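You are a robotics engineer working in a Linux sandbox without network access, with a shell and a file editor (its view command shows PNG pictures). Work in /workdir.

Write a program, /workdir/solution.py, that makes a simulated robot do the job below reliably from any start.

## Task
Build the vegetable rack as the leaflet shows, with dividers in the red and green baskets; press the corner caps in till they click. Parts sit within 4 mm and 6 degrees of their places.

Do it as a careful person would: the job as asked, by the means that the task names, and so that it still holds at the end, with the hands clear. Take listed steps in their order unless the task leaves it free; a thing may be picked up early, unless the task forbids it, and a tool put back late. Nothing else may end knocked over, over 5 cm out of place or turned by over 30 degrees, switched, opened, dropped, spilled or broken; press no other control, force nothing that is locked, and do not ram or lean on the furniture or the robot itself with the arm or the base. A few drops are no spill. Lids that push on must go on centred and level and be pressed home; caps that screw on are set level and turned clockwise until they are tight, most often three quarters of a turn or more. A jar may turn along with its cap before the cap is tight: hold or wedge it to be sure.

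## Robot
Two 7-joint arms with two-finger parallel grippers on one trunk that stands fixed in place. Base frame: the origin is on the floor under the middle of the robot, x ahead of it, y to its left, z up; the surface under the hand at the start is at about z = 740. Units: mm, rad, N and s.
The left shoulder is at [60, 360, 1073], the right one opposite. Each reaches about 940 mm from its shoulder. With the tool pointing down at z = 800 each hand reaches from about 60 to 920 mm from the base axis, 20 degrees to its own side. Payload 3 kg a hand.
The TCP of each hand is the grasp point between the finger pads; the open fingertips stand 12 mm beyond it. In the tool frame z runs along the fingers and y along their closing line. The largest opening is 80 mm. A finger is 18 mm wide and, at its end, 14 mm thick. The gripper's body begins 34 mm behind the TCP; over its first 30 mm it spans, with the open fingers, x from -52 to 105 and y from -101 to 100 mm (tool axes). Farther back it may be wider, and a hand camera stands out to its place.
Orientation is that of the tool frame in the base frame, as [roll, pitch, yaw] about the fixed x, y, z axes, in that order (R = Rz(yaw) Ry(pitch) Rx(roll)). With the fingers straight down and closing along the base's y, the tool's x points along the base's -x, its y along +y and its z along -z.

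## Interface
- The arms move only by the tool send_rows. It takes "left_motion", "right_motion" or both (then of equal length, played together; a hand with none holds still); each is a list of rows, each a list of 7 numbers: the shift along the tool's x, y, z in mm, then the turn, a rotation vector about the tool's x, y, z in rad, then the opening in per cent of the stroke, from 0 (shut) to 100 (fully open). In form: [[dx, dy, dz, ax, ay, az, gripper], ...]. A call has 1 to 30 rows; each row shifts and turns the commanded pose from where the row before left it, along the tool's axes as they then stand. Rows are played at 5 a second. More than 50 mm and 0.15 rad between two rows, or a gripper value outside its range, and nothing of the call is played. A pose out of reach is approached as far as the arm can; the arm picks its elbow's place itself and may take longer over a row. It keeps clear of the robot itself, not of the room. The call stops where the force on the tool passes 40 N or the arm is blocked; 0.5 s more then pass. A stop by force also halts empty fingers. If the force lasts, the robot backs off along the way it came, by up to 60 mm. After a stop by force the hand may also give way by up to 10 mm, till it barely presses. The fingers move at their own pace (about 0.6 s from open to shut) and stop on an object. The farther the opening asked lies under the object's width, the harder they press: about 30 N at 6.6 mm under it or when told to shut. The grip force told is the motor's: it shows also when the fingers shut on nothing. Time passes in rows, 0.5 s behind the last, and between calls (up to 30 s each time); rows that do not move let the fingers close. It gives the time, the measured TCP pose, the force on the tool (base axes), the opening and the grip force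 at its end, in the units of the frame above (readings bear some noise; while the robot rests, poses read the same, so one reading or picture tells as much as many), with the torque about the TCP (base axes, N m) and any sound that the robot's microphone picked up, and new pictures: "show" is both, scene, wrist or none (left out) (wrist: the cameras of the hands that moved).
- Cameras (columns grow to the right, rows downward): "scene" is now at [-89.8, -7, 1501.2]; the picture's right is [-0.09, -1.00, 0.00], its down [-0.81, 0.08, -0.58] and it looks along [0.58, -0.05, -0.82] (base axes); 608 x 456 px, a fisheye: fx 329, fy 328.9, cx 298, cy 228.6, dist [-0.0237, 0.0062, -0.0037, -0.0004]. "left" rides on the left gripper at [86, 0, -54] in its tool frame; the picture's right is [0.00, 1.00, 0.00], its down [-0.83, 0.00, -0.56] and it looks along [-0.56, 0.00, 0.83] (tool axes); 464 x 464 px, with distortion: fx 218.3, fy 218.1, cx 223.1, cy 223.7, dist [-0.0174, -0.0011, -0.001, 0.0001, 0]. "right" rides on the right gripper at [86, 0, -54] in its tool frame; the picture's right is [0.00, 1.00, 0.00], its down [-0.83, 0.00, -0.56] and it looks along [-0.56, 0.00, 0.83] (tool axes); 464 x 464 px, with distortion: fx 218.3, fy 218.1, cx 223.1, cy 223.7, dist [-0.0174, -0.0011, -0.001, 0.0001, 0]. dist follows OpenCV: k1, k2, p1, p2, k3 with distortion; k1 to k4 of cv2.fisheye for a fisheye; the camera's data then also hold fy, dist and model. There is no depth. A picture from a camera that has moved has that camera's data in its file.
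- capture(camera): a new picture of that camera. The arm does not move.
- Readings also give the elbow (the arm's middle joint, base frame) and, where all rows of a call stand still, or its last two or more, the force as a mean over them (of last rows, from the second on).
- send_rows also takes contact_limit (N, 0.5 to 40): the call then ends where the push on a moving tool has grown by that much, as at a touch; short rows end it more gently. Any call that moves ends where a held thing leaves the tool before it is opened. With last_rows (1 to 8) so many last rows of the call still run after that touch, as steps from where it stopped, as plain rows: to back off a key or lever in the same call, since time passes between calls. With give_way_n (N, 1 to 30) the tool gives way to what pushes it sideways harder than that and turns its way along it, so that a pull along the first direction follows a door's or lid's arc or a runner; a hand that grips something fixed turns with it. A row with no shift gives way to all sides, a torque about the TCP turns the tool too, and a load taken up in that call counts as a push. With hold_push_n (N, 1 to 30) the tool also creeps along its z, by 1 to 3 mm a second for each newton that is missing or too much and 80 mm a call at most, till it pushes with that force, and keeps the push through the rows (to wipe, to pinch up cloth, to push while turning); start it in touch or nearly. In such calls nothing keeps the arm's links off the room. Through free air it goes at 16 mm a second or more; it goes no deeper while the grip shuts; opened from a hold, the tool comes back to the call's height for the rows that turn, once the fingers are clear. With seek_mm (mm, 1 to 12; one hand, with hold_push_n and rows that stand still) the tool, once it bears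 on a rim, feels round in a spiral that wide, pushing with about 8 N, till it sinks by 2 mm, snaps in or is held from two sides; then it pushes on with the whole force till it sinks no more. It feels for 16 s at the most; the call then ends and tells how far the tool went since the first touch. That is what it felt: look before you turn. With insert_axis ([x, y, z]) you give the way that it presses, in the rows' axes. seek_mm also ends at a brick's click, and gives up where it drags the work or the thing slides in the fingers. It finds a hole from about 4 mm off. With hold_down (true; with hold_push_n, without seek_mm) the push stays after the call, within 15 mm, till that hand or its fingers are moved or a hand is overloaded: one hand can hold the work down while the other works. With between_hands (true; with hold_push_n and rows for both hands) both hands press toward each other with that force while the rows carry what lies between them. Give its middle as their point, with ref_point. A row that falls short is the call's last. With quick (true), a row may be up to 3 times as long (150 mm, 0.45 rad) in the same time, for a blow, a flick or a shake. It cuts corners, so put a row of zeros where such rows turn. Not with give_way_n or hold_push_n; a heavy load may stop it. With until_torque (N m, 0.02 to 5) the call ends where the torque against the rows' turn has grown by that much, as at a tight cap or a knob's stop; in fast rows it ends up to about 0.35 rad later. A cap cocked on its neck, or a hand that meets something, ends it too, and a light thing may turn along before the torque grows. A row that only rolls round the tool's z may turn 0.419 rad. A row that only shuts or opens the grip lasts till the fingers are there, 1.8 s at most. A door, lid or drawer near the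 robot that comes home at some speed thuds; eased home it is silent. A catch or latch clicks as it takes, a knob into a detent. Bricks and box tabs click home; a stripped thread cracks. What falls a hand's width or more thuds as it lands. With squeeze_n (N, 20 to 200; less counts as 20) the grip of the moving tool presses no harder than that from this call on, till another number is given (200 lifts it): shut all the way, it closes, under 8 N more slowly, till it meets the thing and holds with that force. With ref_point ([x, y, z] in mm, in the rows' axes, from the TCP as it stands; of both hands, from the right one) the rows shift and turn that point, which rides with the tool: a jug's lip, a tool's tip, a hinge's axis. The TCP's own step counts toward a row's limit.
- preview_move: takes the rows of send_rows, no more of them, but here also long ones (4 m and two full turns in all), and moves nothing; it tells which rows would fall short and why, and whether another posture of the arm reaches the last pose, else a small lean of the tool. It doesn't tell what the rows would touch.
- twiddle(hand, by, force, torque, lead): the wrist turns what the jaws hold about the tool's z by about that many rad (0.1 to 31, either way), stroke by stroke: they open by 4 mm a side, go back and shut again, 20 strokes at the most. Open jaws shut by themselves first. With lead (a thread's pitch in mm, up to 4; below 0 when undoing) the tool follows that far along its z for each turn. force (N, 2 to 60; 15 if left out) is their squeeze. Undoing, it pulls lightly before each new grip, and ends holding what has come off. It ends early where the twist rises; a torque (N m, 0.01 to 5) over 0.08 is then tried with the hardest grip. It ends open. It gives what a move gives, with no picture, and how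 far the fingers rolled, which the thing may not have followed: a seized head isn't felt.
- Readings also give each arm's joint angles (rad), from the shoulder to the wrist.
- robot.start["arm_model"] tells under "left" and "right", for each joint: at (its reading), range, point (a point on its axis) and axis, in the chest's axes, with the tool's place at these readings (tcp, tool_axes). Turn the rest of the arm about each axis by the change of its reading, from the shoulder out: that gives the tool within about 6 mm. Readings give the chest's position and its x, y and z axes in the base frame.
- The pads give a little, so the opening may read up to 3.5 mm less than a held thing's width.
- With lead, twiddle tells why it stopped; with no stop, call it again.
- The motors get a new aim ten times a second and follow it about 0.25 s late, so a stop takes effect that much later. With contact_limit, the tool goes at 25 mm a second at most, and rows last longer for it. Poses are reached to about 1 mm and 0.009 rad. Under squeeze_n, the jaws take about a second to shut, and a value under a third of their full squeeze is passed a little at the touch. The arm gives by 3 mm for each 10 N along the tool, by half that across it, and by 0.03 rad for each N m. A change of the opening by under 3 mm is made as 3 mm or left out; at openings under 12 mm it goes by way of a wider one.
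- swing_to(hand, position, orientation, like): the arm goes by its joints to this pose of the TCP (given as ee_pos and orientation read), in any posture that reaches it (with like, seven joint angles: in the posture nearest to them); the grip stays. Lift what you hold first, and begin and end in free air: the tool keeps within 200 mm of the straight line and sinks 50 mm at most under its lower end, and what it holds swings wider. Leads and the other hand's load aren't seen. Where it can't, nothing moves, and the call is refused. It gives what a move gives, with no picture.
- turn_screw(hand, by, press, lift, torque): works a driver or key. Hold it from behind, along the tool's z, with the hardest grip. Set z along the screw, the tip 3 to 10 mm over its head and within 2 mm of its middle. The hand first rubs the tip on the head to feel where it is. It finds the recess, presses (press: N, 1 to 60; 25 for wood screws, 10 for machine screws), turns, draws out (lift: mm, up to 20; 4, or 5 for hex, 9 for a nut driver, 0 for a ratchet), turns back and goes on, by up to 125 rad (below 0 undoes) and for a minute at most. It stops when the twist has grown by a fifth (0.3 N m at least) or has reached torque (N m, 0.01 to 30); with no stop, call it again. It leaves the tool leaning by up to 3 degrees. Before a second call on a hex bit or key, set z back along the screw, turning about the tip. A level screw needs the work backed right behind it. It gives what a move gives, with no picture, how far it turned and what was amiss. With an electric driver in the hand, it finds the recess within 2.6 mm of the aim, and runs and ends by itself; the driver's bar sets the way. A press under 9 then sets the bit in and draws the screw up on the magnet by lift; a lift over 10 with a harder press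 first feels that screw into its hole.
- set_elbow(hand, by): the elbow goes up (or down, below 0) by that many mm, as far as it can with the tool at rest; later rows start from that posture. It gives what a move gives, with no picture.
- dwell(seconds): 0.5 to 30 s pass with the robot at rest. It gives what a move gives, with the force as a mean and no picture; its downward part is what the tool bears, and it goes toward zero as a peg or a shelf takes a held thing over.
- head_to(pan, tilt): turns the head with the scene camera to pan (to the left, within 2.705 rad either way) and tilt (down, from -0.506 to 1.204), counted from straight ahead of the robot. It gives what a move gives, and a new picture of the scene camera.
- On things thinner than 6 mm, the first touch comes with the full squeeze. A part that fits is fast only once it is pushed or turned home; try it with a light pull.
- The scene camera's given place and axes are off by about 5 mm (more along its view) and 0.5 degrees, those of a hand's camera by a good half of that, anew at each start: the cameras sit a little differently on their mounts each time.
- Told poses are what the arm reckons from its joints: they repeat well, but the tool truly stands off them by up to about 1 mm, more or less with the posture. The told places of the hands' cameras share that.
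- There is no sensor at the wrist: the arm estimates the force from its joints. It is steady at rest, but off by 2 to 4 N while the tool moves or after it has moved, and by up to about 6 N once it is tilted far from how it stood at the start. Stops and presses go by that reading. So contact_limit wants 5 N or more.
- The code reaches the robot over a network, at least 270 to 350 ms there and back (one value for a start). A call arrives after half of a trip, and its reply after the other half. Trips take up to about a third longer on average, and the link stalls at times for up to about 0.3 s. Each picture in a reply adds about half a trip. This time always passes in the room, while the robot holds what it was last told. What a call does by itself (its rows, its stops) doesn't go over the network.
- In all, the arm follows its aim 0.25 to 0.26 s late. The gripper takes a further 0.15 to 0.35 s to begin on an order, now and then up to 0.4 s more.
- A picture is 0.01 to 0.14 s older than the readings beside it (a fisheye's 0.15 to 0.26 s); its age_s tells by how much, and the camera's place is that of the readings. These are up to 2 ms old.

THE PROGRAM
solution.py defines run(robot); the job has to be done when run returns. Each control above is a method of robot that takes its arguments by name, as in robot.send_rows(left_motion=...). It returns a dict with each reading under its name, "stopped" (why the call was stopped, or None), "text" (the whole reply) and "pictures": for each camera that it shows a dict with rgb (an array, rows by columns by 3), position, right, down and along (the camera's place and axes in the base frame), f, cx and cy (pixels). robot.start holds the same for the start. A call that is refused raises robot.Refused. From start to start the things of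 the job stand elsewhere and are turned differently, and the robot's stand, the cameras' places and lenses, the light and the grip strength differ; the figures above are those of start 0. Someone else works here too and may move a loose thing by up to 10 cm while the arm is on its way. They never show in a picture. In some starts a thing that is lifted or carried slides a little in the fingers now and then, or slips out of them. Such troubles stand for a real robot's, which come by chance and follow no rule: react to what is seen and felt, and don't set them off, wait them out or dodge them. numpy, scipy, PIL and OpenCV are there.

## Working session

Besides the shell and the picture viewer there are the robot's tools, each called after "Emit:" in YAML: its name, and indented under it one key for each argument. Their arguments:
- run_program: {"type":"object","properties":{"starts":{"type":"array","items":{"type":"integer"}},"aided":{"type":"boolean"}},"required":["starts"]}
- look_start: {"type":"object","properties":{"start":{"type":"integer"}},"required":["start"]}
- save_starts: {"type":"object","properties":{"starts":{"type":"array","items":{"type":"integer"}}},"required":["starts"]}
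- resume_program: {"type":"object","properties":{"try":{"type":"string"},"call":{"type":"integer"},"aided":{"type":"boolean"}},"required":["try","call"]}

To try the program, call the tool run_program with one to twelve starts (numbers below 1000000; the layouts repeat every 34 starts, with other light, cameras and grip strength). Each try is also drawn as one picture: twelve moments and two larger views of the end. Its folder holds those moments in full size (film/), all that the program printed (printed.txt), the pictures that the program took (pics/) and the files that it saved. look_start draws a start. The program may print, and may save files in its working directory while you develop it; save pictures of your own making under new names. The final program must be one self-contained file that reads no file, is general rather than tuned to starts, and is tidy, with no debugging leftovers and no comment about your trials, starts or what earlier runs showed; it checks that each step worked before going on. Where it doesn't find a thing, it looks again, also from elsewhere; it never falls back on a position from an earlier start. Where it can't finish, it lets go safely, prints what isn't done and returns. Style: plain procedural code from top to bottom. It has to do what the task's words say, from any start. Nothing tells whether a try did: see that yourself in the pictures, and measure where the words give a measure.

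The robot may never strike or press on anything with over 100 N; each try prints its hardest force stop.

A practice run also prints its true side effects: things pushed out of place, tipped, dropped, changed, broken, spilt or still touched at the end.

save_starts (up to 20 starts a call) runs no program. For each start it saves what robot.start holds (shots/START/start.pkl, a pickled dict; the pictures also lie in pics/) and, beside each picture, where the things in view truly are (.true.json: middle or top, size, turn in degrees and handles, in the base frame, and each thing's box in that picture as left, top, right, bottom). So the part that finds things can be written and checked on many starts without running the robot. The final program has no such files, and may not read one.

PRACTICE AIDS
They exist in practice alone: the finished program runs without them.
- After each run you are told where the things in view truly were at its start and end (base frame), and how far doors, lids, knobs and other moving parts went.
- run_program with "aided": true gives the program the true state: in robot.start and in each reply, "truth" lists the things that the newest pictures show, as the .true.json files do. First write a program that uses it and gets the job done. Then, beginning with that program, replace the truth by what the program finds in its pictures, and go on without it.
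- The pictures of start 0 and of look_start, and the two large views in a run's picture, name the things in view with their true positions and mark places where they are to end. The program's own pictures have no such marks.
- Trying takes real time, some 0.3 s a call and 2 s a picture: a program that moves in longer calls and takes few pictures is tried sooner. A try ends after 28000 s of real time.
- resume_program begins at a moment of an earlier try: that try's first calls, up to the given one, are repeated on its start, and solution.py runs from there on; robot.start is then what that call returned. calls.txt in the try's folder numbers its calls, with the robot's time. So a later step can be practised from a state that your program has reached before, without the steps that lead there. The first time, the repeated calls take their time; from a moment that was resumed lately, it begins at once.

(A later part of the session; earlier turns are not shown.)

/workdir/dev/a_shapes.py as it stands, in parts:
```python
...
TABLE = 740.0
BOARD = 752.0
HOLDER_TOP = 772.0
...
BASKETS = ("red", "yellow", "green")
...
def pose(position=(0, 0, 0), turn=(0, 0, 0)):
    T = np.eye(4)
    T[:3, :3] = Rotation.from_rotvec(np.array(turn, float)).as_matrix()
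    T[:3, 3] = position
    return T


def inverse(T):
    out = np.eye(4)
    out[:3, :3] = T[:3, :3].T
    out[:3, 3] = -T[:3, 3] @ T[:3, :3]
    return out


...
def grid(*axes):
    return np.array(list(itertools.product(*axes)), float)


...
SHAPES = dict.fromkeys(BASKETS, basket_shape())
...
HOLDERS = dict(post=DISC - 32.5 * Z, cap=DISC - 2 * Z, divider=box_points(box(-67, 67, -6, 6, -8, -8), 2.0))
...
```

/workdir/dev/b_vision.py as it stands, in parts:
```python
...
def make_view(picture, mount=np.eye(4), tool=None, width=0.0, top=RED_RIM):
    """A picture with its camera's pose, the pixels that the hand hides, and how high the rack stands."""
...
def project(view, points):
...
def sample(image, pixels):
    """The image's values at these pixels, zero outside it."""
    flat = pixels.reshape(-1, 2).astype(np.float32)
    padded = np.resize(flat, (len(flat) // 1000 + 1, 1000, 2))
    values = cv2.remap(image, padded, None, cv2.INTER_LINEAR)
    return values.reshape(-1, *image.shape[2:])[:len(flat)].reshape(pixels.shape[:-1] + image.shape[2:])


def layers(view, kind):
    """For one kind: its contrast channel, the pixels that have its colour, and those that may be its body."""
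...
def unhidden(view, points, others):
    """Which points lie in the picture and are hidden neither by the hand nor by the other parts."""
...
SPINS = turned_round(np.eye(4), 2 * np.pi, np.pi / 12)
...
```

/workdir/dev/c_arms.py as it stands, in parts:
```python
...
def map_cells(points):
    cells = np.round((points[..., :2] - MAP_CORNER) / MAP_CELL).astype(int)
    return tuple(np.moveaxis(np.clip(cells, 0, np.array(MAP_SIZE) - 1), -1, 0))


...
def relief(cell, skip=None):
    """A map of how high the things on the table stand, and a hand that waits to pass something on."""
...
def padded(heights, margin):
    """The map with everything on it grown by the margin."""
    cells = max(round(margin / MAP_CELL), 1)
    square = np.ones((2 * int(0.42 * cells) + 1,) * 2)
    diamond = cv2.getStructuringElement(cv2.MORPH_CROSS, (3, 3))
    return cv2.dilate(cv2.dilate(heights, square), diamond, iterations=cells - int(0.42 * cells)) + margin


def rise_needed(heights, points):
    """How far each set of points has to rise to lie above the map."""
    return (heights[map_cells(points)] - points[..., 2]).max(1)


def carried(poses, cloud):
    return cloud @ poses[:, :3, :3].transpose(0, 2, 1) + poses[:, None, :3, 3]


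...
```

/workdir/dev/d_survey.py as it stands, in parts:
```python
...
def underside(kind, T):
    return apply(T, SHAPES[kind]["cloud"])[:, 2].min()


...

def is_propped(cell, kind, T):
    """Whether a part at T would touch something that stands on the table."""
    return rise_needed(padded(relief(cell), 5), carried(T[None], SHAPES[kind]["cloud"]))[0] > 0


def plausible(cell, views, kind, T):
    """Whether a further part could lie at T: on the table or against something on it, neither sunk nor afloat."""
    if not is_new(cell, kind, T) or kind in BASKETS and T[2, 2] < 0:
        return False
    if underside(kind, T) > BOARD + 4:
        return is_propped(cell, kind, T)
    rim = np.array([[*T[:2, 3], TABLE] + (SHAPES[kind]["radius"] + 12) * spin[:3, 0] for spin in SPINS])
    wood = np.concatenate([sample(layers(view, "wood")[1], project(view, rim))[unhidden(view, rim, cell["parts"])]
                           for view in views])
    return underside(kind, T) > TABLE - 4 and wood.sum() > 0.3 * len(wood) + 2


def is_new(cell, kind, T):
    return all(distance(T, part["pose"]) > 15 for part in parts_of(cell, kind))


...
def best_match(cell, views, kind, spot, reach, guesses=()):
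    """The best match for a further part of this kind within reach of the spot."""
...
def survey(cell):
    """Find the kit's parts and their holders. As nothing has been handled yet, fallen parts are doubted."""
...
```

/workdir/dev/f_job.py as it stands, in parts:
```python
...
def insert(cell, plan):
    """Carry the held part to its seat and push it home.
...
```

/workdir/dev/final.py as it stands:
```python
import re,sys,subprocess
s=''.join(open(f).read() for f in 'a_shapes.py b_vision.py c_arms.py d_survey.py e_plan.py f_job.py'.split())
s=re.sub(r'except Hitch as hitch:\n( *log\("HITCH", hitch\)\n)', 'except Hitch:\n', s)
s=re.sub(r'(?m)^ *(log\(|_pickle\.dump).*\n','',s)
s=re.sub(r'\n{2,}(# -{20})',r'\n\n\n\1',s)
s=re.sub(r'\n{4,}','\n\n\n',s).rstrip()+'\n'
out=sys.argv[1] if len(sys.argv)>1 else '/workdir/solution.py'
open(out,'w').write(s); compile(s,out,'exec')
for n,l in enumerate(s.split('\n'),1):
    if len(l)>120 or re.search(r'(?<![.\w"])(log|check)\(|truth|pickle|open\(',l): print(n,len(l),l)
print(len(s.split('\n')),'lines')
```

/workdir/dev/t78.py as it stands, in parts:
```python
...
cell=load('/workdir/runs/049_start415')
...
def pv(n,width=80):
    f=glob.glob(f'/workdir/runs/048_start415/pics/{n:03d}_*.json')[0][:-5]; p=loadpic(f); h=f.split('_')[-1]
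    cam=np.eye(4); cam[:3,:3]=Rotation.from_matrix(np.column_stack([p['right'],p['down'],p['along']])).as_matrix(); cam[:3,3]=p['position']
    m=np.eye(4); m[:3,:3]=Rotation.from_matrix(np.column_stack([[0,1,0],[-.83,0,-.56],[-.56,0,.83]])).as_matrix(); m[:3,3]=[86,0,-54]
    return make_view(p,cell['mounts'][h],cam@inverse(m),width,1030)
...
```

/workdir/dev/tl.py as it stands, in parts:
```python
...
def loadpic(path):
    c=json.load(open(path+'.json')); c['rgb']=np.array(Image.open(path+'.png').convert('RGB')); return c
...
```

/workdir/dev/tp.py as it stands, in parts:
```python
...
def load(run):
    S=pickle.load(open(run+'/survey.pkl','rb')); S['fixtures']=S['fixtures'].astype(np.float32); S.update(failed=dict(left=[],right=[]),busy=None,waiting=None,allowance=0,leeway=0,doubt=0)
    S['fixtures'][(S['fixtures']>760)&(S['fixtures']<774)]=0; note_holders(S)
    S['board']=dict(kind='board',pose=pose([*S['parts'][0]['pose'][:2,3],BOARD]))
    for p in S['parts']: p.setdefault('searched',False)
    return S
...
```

```bash
cd /workdir/dev; cat > t79.py <<'E'
from t78 import *
T=pose([497.6,320,763.9])
for ns in ((320,322,324),(326,328,330)):
    V=[pv(n) for n in ns]
    print(plausible(cell,V,'cap',T))
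    rim=np.array([[*T[:2,3],TABLE]+(SHAPES['cap']['radius']+12)*s[:3,0] for s in SPINS])
    for v in V:
        uv=project(v,rim); ok=unhidden(v,rim,cell['parts'])
        sm=cv2.GaussianBlur(v['rgb'],(0,0),.7); hsv=cv2.cvtColor(sm/255,cv2.COLOR_RGB2HSV)
        s=sample(hsv,uv)[ok]
        print(ok.sum(), sample(layers(v,'wood')[1],uv)[ok].sum(), 'hue',np.percentile(s[:,0],[10,50,90]),'sat',np.percentile(s[:,1],[10,50,90]),'val',np.percentile(s[:,2],[10,50,90]))
E
python3 t79.py
```

```text
cap [ 513.17 -368.66  764.05] 0.9999999956198048
cap [ 420.19 -344.31  763.93] 0.9999999828631142
cap [434.08 314.71 763.93] 0.9999999996984081
cap [510.65 354.99 764.03] 0.9999999791535867
[('cap', array([ 464., -320.,  764.])), ('cap', array([535., 261., 764.])), ('cap', array([ 534., -320.,  764.])), ('cap', array([465., 260., 764.]))]
True
24 19.316406 hue [ 28.58  29.27 150.53] sat [0.1  0.22 0.25] val [0.59 0.83 0.89]
24 3.7539062 hue [ 24.1   25.   145.02] sat [0.08 0.17 0.2 ] val [0.76 0.84 0.88]
24 3.8320312 hue [ 23.29  25.13 163.89] sat [0.08 0.18 0.2 ] val [0.74 0.8  0.86]
False
24 0.0 hue [ 29.    31.91 156.32] sat [0.12 0.14 0.16] val [0.45 0.77 0.81]
24 0.0 hue [21.54 24.52 26.42] sat [0.08 0.13 0.17] val [0.72 0.8  0.87]
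24 6.7001953 hue [21.92 27.05 42.54] sat [0.08 0.17 0.22] val [0.49 0.6  0.67]
```

```bash
cd /workdir/dev; grep -n -i "board" a_shapes.py c_arms.py | head -30; grep -n '"wood"\|wood' *.py | grep -v "^t[0-9]\|^lib\|^e[0-9]" | cut -c1-170
cat > t80.py <<'E'
from tl import *
import sys
rows=[]
for run in sorted(glob.glob('/workdir/runs/04[3-8]_start*')):
    fs=sorted(glob.glob(run+'/pics/*.json'))[4:16]
    if len(fs)<12: continue
    out=[]
    for h in ('left','right'):
        ff=[f for f in fs if h in f]
        if len(ff)<6: continue
        c0=json.load(open(ff[1])); 
        for f in ff[4:5]:
            p=loadpic(f[:-5]); cam=np.eye(4); cam[:3,:3]=Rotation.from_matrix(np.column_stack([p['right'],p['down'],p['along']])).as_matrix(); cam[:3,3]=p['position']
            m=np.eye(4); m[:3,:3]=Rotation.from_matrix(np.column_stack([[0,1,0],[-.83,0,-.56],[-.56,0,.83]])).as_matrix(); m[:3,3]=[86,0,-54]
            tool=cam@inverse(m); v=make_view(p,np.eye(4),tool,80)
            s=1 if h=='left' else -1; rx,ry=tool[0,3]+200,tool[1,3]-330*s
            hsv=cv2.cvtColor(cv2.GaussianBlur(v['rgb'],(0,0),.7)/255,cv2.COLOR_RGB2HSV)
            for P in (grid(np.arange(-200,-100,5)+rx,ry+s*np.arange(320,380,5),[752]), grid(np.arange(-200,-50,5)+rx,ry+s*np.arange(440,480,5),[740])):
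                uv=project(v,P); ok=sample(v['clear'],uv)>.9
                out.append(np.median(sample(hsv,uv)[ok],0)[:2] if ok.sum()>5 else [np.nan]*2)
    if len(out)==4: rows.append(np.ravel(out))
rows=np.array(rows); print(len(rows)); print('pct: L board hue,sat | L table | R board | R table')
for q in (0,5,25,50,75,100): print(q,np.nanpercentile(rows,q,axis=0))
E
python3 t80.py
```

```text
a_shapes.py:21:BOARD = 752.0
a_shapes.py:200:SHAPES["board"] = dict(boxes=np.array([box(-247, 87, -417, 417, -20, -4)]), radius=500)
c_arms.py:110:    """A map of the pale things that rise behind the board: the leaflet and the wall."""
b_vision.py:6:                divider=(0.4, [(-1, 0, 1, 0)]), wood=(0.3, [(1, 0, -1, 0)]),
b_vision.py:67:        wood = (hue > 16) & (hue < 42) & (sat > 0.2) & (value > 0.15)
b_vision.py:68:        wood_hue, wood_value = (np.median(hue[wood]), np.median(value[wood])) if wood.sum() > 500 else (30, 0.5)
b_vision.py:72:                    yellow=(hue > wood_hue + 7) & (hue < 75) & (sat > 0.3) | view["glare"],
b_vision.py:75:                    post=grey & (value > 0.6 * wood_value), wood=wood,
b_vision.py:76:                    cap=grey & (value < 1.1 * wood_value) | (value < 0.45 * wood_value) & (sat < 0.6))[kind]
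d_survey.py:47:    wood = np.concatenate([sample(layers(view, "wood")[1], project(view, rim))[unhidden(view, rim, cell["parts"])]
d_survey.py:49:    return underside(kind, T) > TABLE - 4 and wood.sum() > 0.3 * len(wood) + 2
48
pct: L board hue,sat | L table | R board | R table
0 [18.04  0.16 22.82  0.1  17.44  0.27 21.44  0.39]
5 [24.65  0.19 27.8   0.21 23.3   0.29 27.2   0.4 ]
25 [26.68  0.24 30.04  0.28 27.47  0.31 30.02  0.41]
50 [27.7   0.27 30.96  0.35 27.98  0.33 30.62  0.43]
75 [29.22  0.3  31.98  0.4  28.54  0.36 31.49  0.46]
100 [41.69  0.56 79.33  0.5  30.9   0.42 32.63  0.52]
```

```bash
cd /workdir/dev; mkdir -p old/r048; cp [a-f]_*.py old/r048/; python3 - <<'E'
s=open('d_survey.py').read()
old=s[s.index('def plausible('):s.index('def is_new(')]
new='''def by_board(cell, T):
    """Whether T lies over the board or right next to it, where the table is sure to be."""
    low, high = SHAPES["board"]["boxes"][0, :, :2] + cell["board"]["pose"][:2, 3]
    return bool(np.all((low - 25 < T[:2, 3]) & (T[:2, 3] < high + 25)))


def plausible(cell, views, kind, T):
    """Whether a further part could lie at T: on the table or against something on it, neither sunk nor afloat."""
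    if not is_new(cell, kind, T) or kind in BASKETS and T[2, 2] < 0:
        return False
    if underside(kind, T) > BOARD + 4:
        return is_propped(cell, kind, T)
    rim = np.array([[*T[:2, 3], TABLE] + (SHAPES[kind]["radius"] + 12) * spin[:3, 0] for spin in SPINS])
    wood = np.concatenate([sample(layers(view, "wood")[1], project(view, rim))[unhidden(view, rim, cell["parts"])]
                           for view in views])
    return underside(kind, T) > TABLE - 4 and np.maximum(wood, by_board(cell, T)).sum() > 0.3 * len(wood) + 2


'''
open('d_survey.py','w').write(s.replace(old,new))
E
cat > t81.py <<'E'
from t78 import *
import tp
tp.log=lambda *a: print(re.sub(r'np\.float64|array|[()]| +',' ',' '.join(map(str,a)))[:300])
fs=sorted(glob.glob('/workdir/runs/048_start415/pics/*.json')); ns=[int(os.path.basename(f)[:3]) for f in fs]; ns=[n for n in ns if 320<=n<=424]
from multiprocessing import Pool
def one(i):
    V=[pv(n) for n in ns[i:i+3]]
    # point that the three views look at
    A=np.zeros((3,3)); b=np.zeros(3)
    for v in V:
        d=v['camera'][:3,2]; M=np.eye(3)-np.outer(d,d); A+=M; b+=M@v['camera'][:3,3]
    c=np.linalg.solve(A,b); c[2]=752
    tp.log=lambda *a: None
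    T,q=best_match(cell,V,'cap',c,165)
    return ns[i],c.round(),None if T is None else (T[:3,3].round(),T[2,2].round(2)),round(q,2)
with Pool(4) as p:
    for r in p.map(one,range(0,len(ns)-2,3)): print(r)
E
nproc; time python3 t81.py | tail -17
```

```text
2
[('cap', array([ 464., -320.,  764.])), ('cap', array([535., 261., 764.])), ('cap', array([ 534., -320.,  764.])), ('cap', array([465., 260., 764.]))]
(320, array([434., 316., 752.]), (array([497., 320., 764.]), np.float64(1.0)), np.float64(0.82))
(326, array([496., 320., 752.]), (array([497., 320., 764.]), np.float64(1.0)), np.float64(0.76))
(333, array([481., 260., 752.]), (array([498., 320., 764.]), np.float64(1.0)), np.float64(0.81))
(339, array([498., 320., 752.]), (array([498., 320., 764.]), np.float64(1.0)), np.float64(0.77))
(346, array([690., 262., 752.]), (array([857., 316., 803.]), np.float64(-0.06)), np.float64(0.52))
(352, array([841., 299., 752.]), (array([911., 277., 872.]), np.float64(0.19)), np.float64(0.58))
(359, array([480., -29., 752.]), (array([ 364., -143.,  765.]), np.float64(-0.0)), np.float64(0.34))
(366, array([689., -30., 752.]), None, 0)
(372, array([726.,  -0., 752.]), (array([879.,  81., 764.]), np.float64(1.0)), np.float64(0.43))
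(379, array([ 480., -319.,  752.]), (array([ 370., -453.,  764.]), np.float64(0.0)), np.float64(0.34))
(385, array([ 689., -321.,  752.]), (array([ 713., -159.,  751.]), np.float64(0.47)), np.float64(0.41))
(392, array([670., -29., 752.]), (array([ 749.,   57., 1032.]), np.float64(-0.92)), np.float64(0.35))
(400, array([865., 313., 752.]), (array([870., 312., 800.]), np.float64(-0.69)), np.float64(0.59))
(406, array([858., 344., 752.]), (array([910., 291., 871.]), np.float64(-0.2)), np.float64(0.59))
(413, array([690., 262., 752.]), (array([858., 339., 808.]), np.float64(0.05)), np.float64(0.52))
(419, array([852., 316., 752.]), (array([866., 317., 797.]), np.float64(1.0)), np.float64(0.55))
real	0m44.211s
user	1m25.356s
sys	0m0.867s
```

```bash
cd /workdir/dev; cat c_arms.py
```

```text
# ---------------------------------------------------------------- the arms' geometry

SIDES = dict(left=1, right=-1)
DOWN = pose(turn=np.pi * Y)
EASY_STRETCH = 700.0
PARKED = [-0.85, -0.45, 0, 2.33, 0, 1.27, -0.35]
HAND_CLOUD = np.vstack([box_cloud(solid, 14.0, 5.0 if solid[1, 2] > -70 else 14.0) for solid in HAND_BOXES])
TOOL_CLOUD = np.vstack([HAND_CLOUD, finger_cloud(50)])


def shoulder(hand):
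    return np.array([60.0, SIDES[hand] * 360.0, 1073.0])


def hanging(position, yaw=0.0, lean=0.0):
    """A pose with the fingers pointing down, or leaning towards the camera's side."""
    return pose(position, yaw * Z) @ pose(turn=lean * Y) @ DOWN


def wrist_centres(hand, poses):
    axis = poses[:, :3, 2]
    flange = poses[:, :3, 3] - 207 * axis
    return flange + 88 * across(shoulder(hand) - flange, axis)


def stretch(hand, poses):
    return np.linalg.norm(wrist_centres(hand, poses) - shoulder(hand), axis=1)


def forearm_points(hand, poses):
    """Points in the forearm and in the housing on the wrist's inner side, for an elbow that is more or less up."""
    axis, length, points = poses[:, :3, 2], stretch(hand, poses)[:, None], []
    back = (shoulder(hand) - wrist_centres(hand, poses)) / length
    bend = np.arccos(np.clip((length ** 2 + 393 ** 2 - 327 ** 2) / (2 * 393 * length), -1, 1))
    for swivel in (-0.2, 0.1, 0.4):
        up = across(Z + swivel * SIDES[hand] * np.cross(back, Z), back)
        along = np.cos(bend) * back + np.sin(bend) * up
        out = across(along, axis)
        wrists = poses[:, :3, 3] - 207 * axis + 88 * out
        points += [wrists + gone * along for gone in range(0, 300, 60)]
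        points.append(wrists + 75 * SIDES[hand] * np.cross(out, axis))
    return np.stack(points, axis=1)


def about_shoulder(hand, poses):
    """Poses as radius, bearing, height, the last joint's roll and the tool's lean (two numbers)."""
    x, y, _ = (poses[:, :3, 3] - shoulder(hand)).T
    bearing = np.arctan2(y, x)
    turns = Rotation.from_rotvec(-bearing[:, None] * Z) * Rotation.from_matrix(poses[:, :3, :3])
    axis = turns.apply(Z)
    lean = unit(np.cross(-Z, axis)) * np.arccos(np.clip(-axis[:, 2:], -1, 1))
    ahead = (Rotation.from_rotvec(-lean) * turns).apply(-X)
    roll = (SIDES[hand] * np.arctan2(ahead[:, 1], ahead[:, 0]) + 3.93) % (2 * np.pi) - 3.93
    return np.column_stack([np.hypot(x, y), bearing, poses[:, 2, 3], roll, lean[:, :2]])


def arc(hand, start, goal, widest):
    """Poses from start to goal round the shoulder, within a radius, rolling the way that the last joint can."""
    a, b = about_shoulder(hand, np.array([start, goal]))
    corners = [a, np.append(min(a[0], widest), a[1:]), np.append(min(b[0], widest), b[1:]), b]
    stations = [a]
    for a, b in zip(corners, corners[1:]):
        length = np.linalg.norm((b - a) * [1, max(a[0], b[0]), 1, 280, 280, 280])
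        stations += list(np.linspace(a, b, int(np.ceil(length / 38)) + 1)[1:])
    return np.array([pose(shoulder(hand) * [1, 1, 0], bearing * Z) @ pose([radius, 0, z], [*lean, 0])
                     @ hanging([0, 0, 0], SIDES[hand] * roll) for radius, bearing, z, roll, *lean in stations])


def within_reach(hand, T, pivot):
    """T, leaned about the pivot just enough to be easy for the arm."""
    axis = unit(np.cross(Z, T[:3, 3] - shoulder(hand)))
    poses = np.array([pose(pivot, lean * axis) @ shifted(T, -np.array(pivot))
                      for lean in sorted(span(0.7, 0.05), key=abs)])
    return poses[np.maximum(abs(stretch(hand, poses) - 475), 205).argmin()]


# ---------------------------------------------------------------- keeping clear

MAP_CORNER, MAP_SIZE, MAP_CELL = np.array([0, -800]), (600, 800), 2.0


def map_cells(points):
    cells = np.round((points[..., :2] - MAP_CORNER) / MAP_CELL).astype(int)
    return tuple(np.moveaxis(np.clip(cells, 0, np.array(MAP_SIZE) - 1), -1, 0))


def add_to_map(heights, points):
    np.maximum.at(heights, map_cells(points), points[:, 2])


def rims(cell):
    """The heights of the rack's baskets so far."""
    return [part["pose"][2, 3] for part in cell["parts"] if part["fitted"] and part["kind"] in BASKETS]


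def relief(cell, skip=None):
    """A map of how high the things on the table stand, and a hand that waits to pass something on."""
    heights = cell["fixtures"].copy()
    if cell["waiting"]:
        cloud = np.vstack([HAND_CLOUD, finger_cloud(jaw_width(cell, cell["waiting"]))])
        add_to_map(heights, apply(tool_pose(cell, cell["waiting"]), cloud))
    for part in cell["parts"]:
        if part is not skip:
            add_to_map(heights, apply(part["pose"], SHAPES[part["kind"]]["cloud"]))
    return heights - cell["leeway"]


def backdrop(view, centre):
    """A map of the pale things that rise behind the board: the leaflet and the wall."""
    points = np.column_stack([grid(*map(range, MAP_SIZE)) * MAP_CELL + MAP_CORNER, np.full(np.prod(MAP_SIZE), TABLE)])
    paleness = sample(layers(view, "post")[0], project(view, points))
    apart, behind = np.linalg.norm(points[:, :2] - centre[:2], axis=1), points[:, 0] > centre[0] + 108
    paleness -= np.median(paleness[apart < 300])
    bar = np.clip(0.75 * np.percentile(paleness[behind & (apart < 400)], 92), 1.2, 1.6)
    pale = ((paleness > bar) & behind).reshape(MAP_SIZE).astype(np.uint8)
    pale = cv2.morphologyEx(pale, cv2.MORPH_OPEN, np.ones((5, 5)))
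    pale = np.maximum.accumulate(cv2.morphologyEx(pale, cv2.MORPH_CLOSE, np.ones((35, 35))), axis=0)
    pale = cv2.morphologyEx(pale, cv2.MORPH_OPEN, np.ones((1, 21)))
    return np.float32(pale * np.minimum(TABLE + 30 + 4 * MAP_CELL * np.cumsum(pale, axis=0), 1020))


def padded(heights, margin):
    """The map with everything on it grown by the margin."""
    cells = max(round(margin / MAP_CELL), 1)
    square = np.ones((2 * int(0.42 * cells) + 1,) * 2)
    diamond = cv2.getStructuringElement(cv2.MORPH_CROSS, (3, 3))
    return cv2.dilate(cv2.dilate(heights, square), diamond, iterations=cells - int(0.42 * cells)) + margin


def rise_needed(heights, points):
    """How far each set of points has to rise to lie above the map."""
    return (heights[map_cells(points)] - points[..., 2]).max(1)


def carried(poses, cloud):
    return cloud @ poses[:, :3, :3].transpose(0, 2, 1) + poses[:, None, :3, 3]


def obstacles(cell, load=None):
    """The maps that the hand and the forearm keep above on their way."""
    heights = np.maximum(relief(cell, load), RED_RIM) + cell["allowance"]
    return padded(heights, 22), padded(heights, 85)


def rise_to_clear(maps, hand, poses, cloud=TOOL_CLOUD):
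    return np.maximum(rise_needed(maps[0], carried(poses, cloud)), rise_needed(maps[1], forearm_points(hand, poses)))


def route(cell, hand, start, goal, load=None, held=None):
    """Poses from start to goal that keep the arm, and a load at its pose in the hand, above everything."""
    maps, ways = obstacles(cell, load), []
    cloud = np.vstack([TOOL_CLOUD, apply(held, SHAPES[load["kind"]]["cloud"])]) if load else TOOL_CLOUD
    for widest in (2000, 760, 720, 680, 640, 600):
        poses = arc(hand, start, goal, widest)
        needed = poses[:, 2, 3] + rise_to_clear(maps, hand, poses, cloud)
        ridge = np.minimum(np.maximum.accumulate(needed), np.maximum.accumulate(needed[::-1])[::-1])
        poses[:, 2, 3] = np.maximum(poses[:, 2, 3], maximum_filter1d(ridge, 3))
        ways.append((stretch(hand, poses).max(), poses))
        if ways[-1][0] < EASY_STRETCH:
            break
    return [start, *min(ways, key=lambda way: round(way[0] / 3))[1], goal]


# ---------------------------------------------------------------- moving and looking

class Hitch(Exception):
    """A step went wrong in a way that calls for a fresh look and another try."""


class Failure(Exception):
    """The job can't be finished."""


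def tool_pose(cell, hand):
    T = pose(cell["reading"][hand + "_ee_pos"])
    T[:3, :3] = Rotation.from_euler("xyz", cell["reading"][hand + "_orientation"]).as_matrix()
    return T


def jaw_width(cell, hand):
    return cell["reading"][hand + "_gripper_width"]


def rows_through(poses, opening, step=45.0, turn=0.145):
    rows = []
    for change in (inverse(A) @ B for A, B in zip(poses, poses[1:])):
        shift, spin = change[:3, 3], turn_of(change)
        count = int(np.ceil(max(np.linalg.norm(shift) / step, np.linalg.norm(spin) / turn) - 1e-3))
        rows += [[*Rotation.from_rotvec(-spin * k / count).apply(shift / count), *spin / count, opening / 0.8]
                 for k in range(count)]
    return np.array(rows).tolist()


def play(cell, hand, rows, **options):
    """Play the rows. Returns whether they ended at a touch; anything else that stops them is a hitch."""
    for first in range(0, len(rows), 30):
        try:
            reading = cell["robot"].send_rows(**{hand + "_motion": rows[first:first + 30]}, show="none", **options)
        except cell["robot"].Refused as refusal:
            raise Hitch(f"the {hand} arm's move was refused: {refusal}") from refusal
        cell["reading"] = reading
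        cell["clicks"] += len(re.findall("heard.*(snap|click)", reading["text"]))
        if "as much as was asked" in (reading["stopped"] or ""):
            return True
        if reading["stopped"] or "out of reach" in reading["text"]:
            raise Hitch(f"the {hand} arm stopped: {reading['stopped'] or 'out of reach'}")
    return False


def falls_short(cell, hand, poses):
    rows = rows_through([tool_pose(cell, hand), *poses], 40, step=2000.0, turn=2.0)
    try:
        return "fall short" in cell["robot"].preview_move(**{hand + "_motion": rows})["text"]
    except cell["robot"].Refused:
        return True


def follow(cell, hand, poses, step=45.0, **options):
    return play(cell, hand, rows_through([tool_pose(cell, hand), *poses], cell["opening"][hand], step), **options)


def lift(cell, hand, by, step=45.0, **options):
    return follow(cell, hand, [shifted(tool_pose(cell, hand), by * Z)], step, **options)


def set_jaws(cell, hand, opening):
    if opening != cell["opening"][hand]:
        cell["opening"][hand] = opening
        play(cell, hand, [[0, 0, 0, 0, 0, 0, opening / 0.8]])


def travel(cell, hand, goal):
    follow(cell, hand, route(cell, hand, tool_pose(cell, hand), goal))


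def other_hand(hand):
    return "left" if hand == "right" else "right"


def parking_spot(hand):
    return hanging([330, SIDES[hand] * 670, 1150], SIDES[hand] * 0.5)


def swing_home(cell, hand):
    """From free air, go by the joints to the parking spot and its plain posture."""
    spot = parking_spot(hand)
    angles = Rotation.from_matrix(spot[:3, :3]).as_euler("xyz")
    with contextlib.suppress(cell["robot"].Refused):
        cell["reading"] = cell["robot"].swing_to(
            hand=hand, position=spot[:3, 3].tolist(), orientation=angles.tolist(), like=PARKED)


def park(cell, hand):
    """Take the arm to its side of the table, and straighten out its posture there."""
    spot = parking_spot(hand)
    if distance(spot, tool_pose(cell, hand)) > 20:
        try:
            travel(cell, hand, spot)
        except Hitch:
            here = tool_pose(cell, hand)
            follow(cell, hand, [shifted(here, 50 * across((spot - here)[:3, 3], Z))], 5.0, contact_limit=8)
            raise
    if np.abs(np.subtract(cell["reading"][hand + "_joint angles"], PARKED)[:3]).max() > 0.9:
        swing_home(cell, hand)


def unwind(cell, hand):
    """Free an arm whose wrist has flipped over or whose joints are at their ends.

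    It rises straight up or, where it can't, as a whole about its shoulder, and then swings home.
    """
    joints, here = cell["reading"][hand + "_joint angles"], tool_pose(cell, hand)
    if abs(joints[4]) > 2 or joints[5] < 0 or f"{hand} hand out of reach" in cell["reading"]["text"]:
        rise, outstretched = max(1180 - here[2, 3], 20), shifted(here, -shoulder(hand))
        way, axis = [shifted(here, rise * Z)], np.cross(outstretched[:3, 3], Z)
        if falls_short(cell, hand, way):
            way = [pose(shoulder(hand), share * min(rise / np.linalg.norm(axis), 0.9) * unit(axis)) @ outstretched
                   for share in np.linspace(0.1, 1, 10)]
        with contextlib.suppress(Hitch):
            follow(cell, hand, way, 10.0, contact_limit=10)
        log("NOTE unwind", hand, len(way), tool_pose(cell, hand)[:3, 3])
        if tool_pose(cell, hand)[2, 3] > relief(cell).max() + 60:
            swing_home(cell, hand)


def make_room(cell, hand):
    """Get the other arm out of this one's way."""
    if not cell["waiting"]:
        park(cell, other_hand(hand))


def look(cell, camera):
    picture = cell["robot"].capture(camera=camera)["pictures"][camera]
    if camera == "scene":
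        return make_view(picture)
    return make_view(picture, cell["mounts"][camera], tool_pose(cell, camera), jaw_width(cell, camera), max(rims(cell)))


def look_from(cell, hand, T, target):
    """Go to the pose, or as near as is safe and easy while still facing the target, and take a picture."""
    make_room(cell, hand)
    cell["opening"][hand], start = 80, tool_pose(cell, hand)
    for _ in range(3):
        way = route(cell, hand, start, within_reach(hand, T, target))
        T = shifted(T, (way[-2] - way[-1])[:3, 3])
    follow(cell, hand, way[:-1])
    return look(cell, hand)
```

```bash
cd /workdir/dev; python3 - <<'E'
s=open('d_survey.py').read()
old=s[s.index('def is_propped('):s.index('def by_board(')]
new='''def is_propped(cell, kind, T):
    """Whether a part at T would touch another part or a holder."""
    heights = relief(dict(cell, fixtures=cell["fixtures"] * (cell["fixtures"] < HOLDER_TOP + 3)))
    return rise_needed(padded(heights, 5), carried(T[None], SHAPES[kind]["cloud"]))[0] > 0


'''
s=s.replace(old,new)
open('d_survey.py','w').write(s)
E
python3 t81.py | tail -16; python3 - <<'E'
import sys; sys.path.insert(0,'/workdir/dev')
from tp import *
c=load('/workdir/runs/049_start415')
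for p in ((857,316),(911,277),(879,81),(866,317)): print(p,c['fixtures'][map_cells(np.array([*p,0.]))])
print({k:v[:,2].max() for k,v in HOLDERS.items()})
E
```

```text
(320, array([434., 316., 752.]), (array([497., 320., 764.]), np.float64(1.0)), np.float64(0.82))
(326, array([496., 320., 752.]), (array([497., 320., 764.]), np.float64(1.0)), np.float64(0.76))
(333, array([481., 260., 752.]), (array([498., 320., 764.]), np.float64(1.0)), np.float64(0.81))
(339, array([498., 320., 752.]), (array([498., 320., 764.]), np.float64(1.0)), np.float64(0.77))
(346, array([690., 262., 752.]), (array([723.,  97., 763.]), np.float64(0.47)), np.float64(0.21))
(352, array([841., 299., 752.]), (array([862., 169., 765.]), np.float64(0.0)), np.float64(0.5))
(359, array([480., -29., 752.]), (array([ 364., -143.,  765.]), np.float64(-0.0)), np.float64(0.34))
(366, array([689., -30., 752.]), None, 0)
(372, array([726.,  -0., 752.]), (array([879.,  81., 764.]), np.float64(1.0)), np.float64(0.43))
(379, array([ 480., -319.,  752.]), (array([ 370., -453.,  764.]), np.float64(0.0)), np.float64(0.34))
(385, array([ 689., -321.,  752.]), (array([ 713., -159.,  751.]), np.float64(0.47)), np.float64(0.41))
(392, array([670., -29., 752.]), (array([ 749.,   57., 1032.]), np.float64(-0.92)), np.float64(0.35))
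(400, array([865., 313., 752.]), (array([845., 325., 771.]), np.float64(-0.78)), np.float64(0.35))
(406, array([858., 344., 752.]), None, 0)
(413, array([690., 262., 752.]), (array([855., 170., 765.]), np.float64(-0.0)), np.float64(0.43))
(419, array([852., 316., 752.]), None, 0)
(857, 316) 874.0
(911, 277) 1020.0
(879, 81) 850.0
(866, 317) 914.0
{'post': np.float64(-32.5), 'cap': np.float64(-2.0), 'divider': np.float64(-8.0)}
```

```bash
cd /workdir/dev; python3 - <<'E'
s=open('d_survey.py').read()
old='''    if not is_new(cell, kind, T) or kind in BASKETS and T[2, 2] < 0:
        return False
'''
new='''    in_backdrop = cell["fixtures"][map_cells(T[:3, 3])] > TABLE + 100
    if in_backdrop or not is_new(cell, kind, T) or kind in BASKETS and T[2, 2] < 0:
        return False
'''
assert old in s
open('d_survey.py','w').write(s.replace(old,new))
E
python3 t81.py | tail -16 | awk '{print}' | cut -c1-130; python3 - <<'E'
import sys; sys.path.insert(0,'/workdir/dev')
from tp import *
# does any surveyed part of the logged runs fall in the backdrop?
worst=[]
for run in sorted(glob.glob('/workdir/runs/04[0-9]_start*')):
    if not os.path.exists(run+'/survey.pkl'): continue
    S=pickle.load(open(run+'/survey.pkl','rb')); F=cv2.dilate(S['fixtures'].astype(np.float32),np.ones((21,21)))
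    worst.append((max(F[map_cells(p['pose'][:3,3])] for p in S['parts']),run[-14:]))
print(len(worst),sorted(worst)[-6:])
E
```

```text
(320, array([434., 316., 752.]), (array([497., 320., 764.]), np.float64(1.0)), np.float64(0.82))
(326, array([496., 320., 752.]), (array([497., 320., 764.]), np.float64(1.0)), np.float64(0.76))
(333, array([481., 260., 752.]), (array([498., 320., 764.]), np.float64(1.0)), np.float64(0.81))
(339, array([498., 320., 752.]), (array([498., 320., 764.]), np.float64(1.0)), np.float64(0.77))
(346, array([690., 262., 752.]), (array([723.,  97., 763.]), np.float64(0.47)), np.float64(0.21))
(352, array([841., 299., 752.]), (array([862., 169., 765.]), np.float64(0.0)), np.float64(0.5))
(359, array([480., -29., 752.]), (array([ 364., -143.,  765.]), np.float64(-0.0)), np.float64(0.34))
(366, array([689., -30., 752.]), None, 0)
(372, array([726.,  -0., 752.]), (array([735., -64., 996.]), np.float64(-0.0)), np.float64(0.3))
(379, array([ 480., -319.,  752.]), (array([ 370., -453.,  764.]), np.float64(0.0)), np.float64(0.34))
(385, array([ 689., -321.,  752.]), (array([ 713., -159.,  751.]), np.float64(0.47)), np.float64(0.41))
(392, array([670., -29., 752.]), (array([ 749.,   57., 1032.]), np.float64(-0.92)), np.float64(0.35))
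(400, array([865., 313., 752.]), (array([845., 325., 771.]), np.float64(-0.78)), np.float64(0.35))
(406, array([858., 344., 752.]), None, 0)
(413, array([690., 262., 752.]), (array([855., 170., 765.]), np.float64(-0.0)), np.float64(0.43))
(419, array([852., 316., 752.]), None, 0)
58 [(np.float32(772.0), 's/044_start387'), (np.float32(772.0), 's/044_start388'), (np.float32(772.0), 's/044_start389'), (np.float32(772.0), 's/044_start391'), (np.float32(794.0), 's/042_start355'), (np.float32(802.0), 's/041_start355')]
```

```bash
cd /workdir/dev; python3 final.py; python3 -m py_compile ../solution.py && cp ../solution.py old/final050.py; diff old/final048.py ../solution.py
```

```text
1557 33 def lay_open(cell, parts, seats):
1775 lines
942,943c942,950
<     """Whether a part at T would touch something that stands on the table."""
<     return rise_needed(padded(relief(cell), 5), carried(T[None], SHAPES[kind]["cloud"]))[0] > 0
---
>     """Whether a part at T would touch another part or a holder."""
>     heights = relief(dict(cell, fixtures=cell["fixtures"] * (cell["fixtures"] < HOLDER_TOP + 3)))
>     return rise_needed(padded(heights, 5), carried(T[None], SHAPES[kind]["cloud"]))[0] > 0
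> 
> 
> def by_board(cell, T):
>     """Whether T lies over the board or right next to it, where the table is sure to be."""
>     low, high = SHAPES["board"]["boxes"][0, :, :2] + cell["board"]["pose"][:2, 3]
>     return bool(np.all((low - 25 < T[:2, 3]) & (T[:2, 3] < high + 25)))
948c955,956
<     if not is_new(cell, kind, T) or kind in BASKETS and T[2, 2] < 0:
---
>     in_backdrop = cell["fixtures"][map_cells(T[:3, 3])] > TABLE + 100
>     if in_backdrop or not is_new(cell, kind, T) or kind in BASKETS and T[2, 2] < 0:
955c963
<     return underside(kind, T) > TABLE - 4 and wood.sum() > 0.3 * len(wood) + 2
---
>     return underside(kind, T) > TABLE - 4 and np.maximum(wood, by_board(cell, T)).sum() > 0.3 * len(wood) + 2
```

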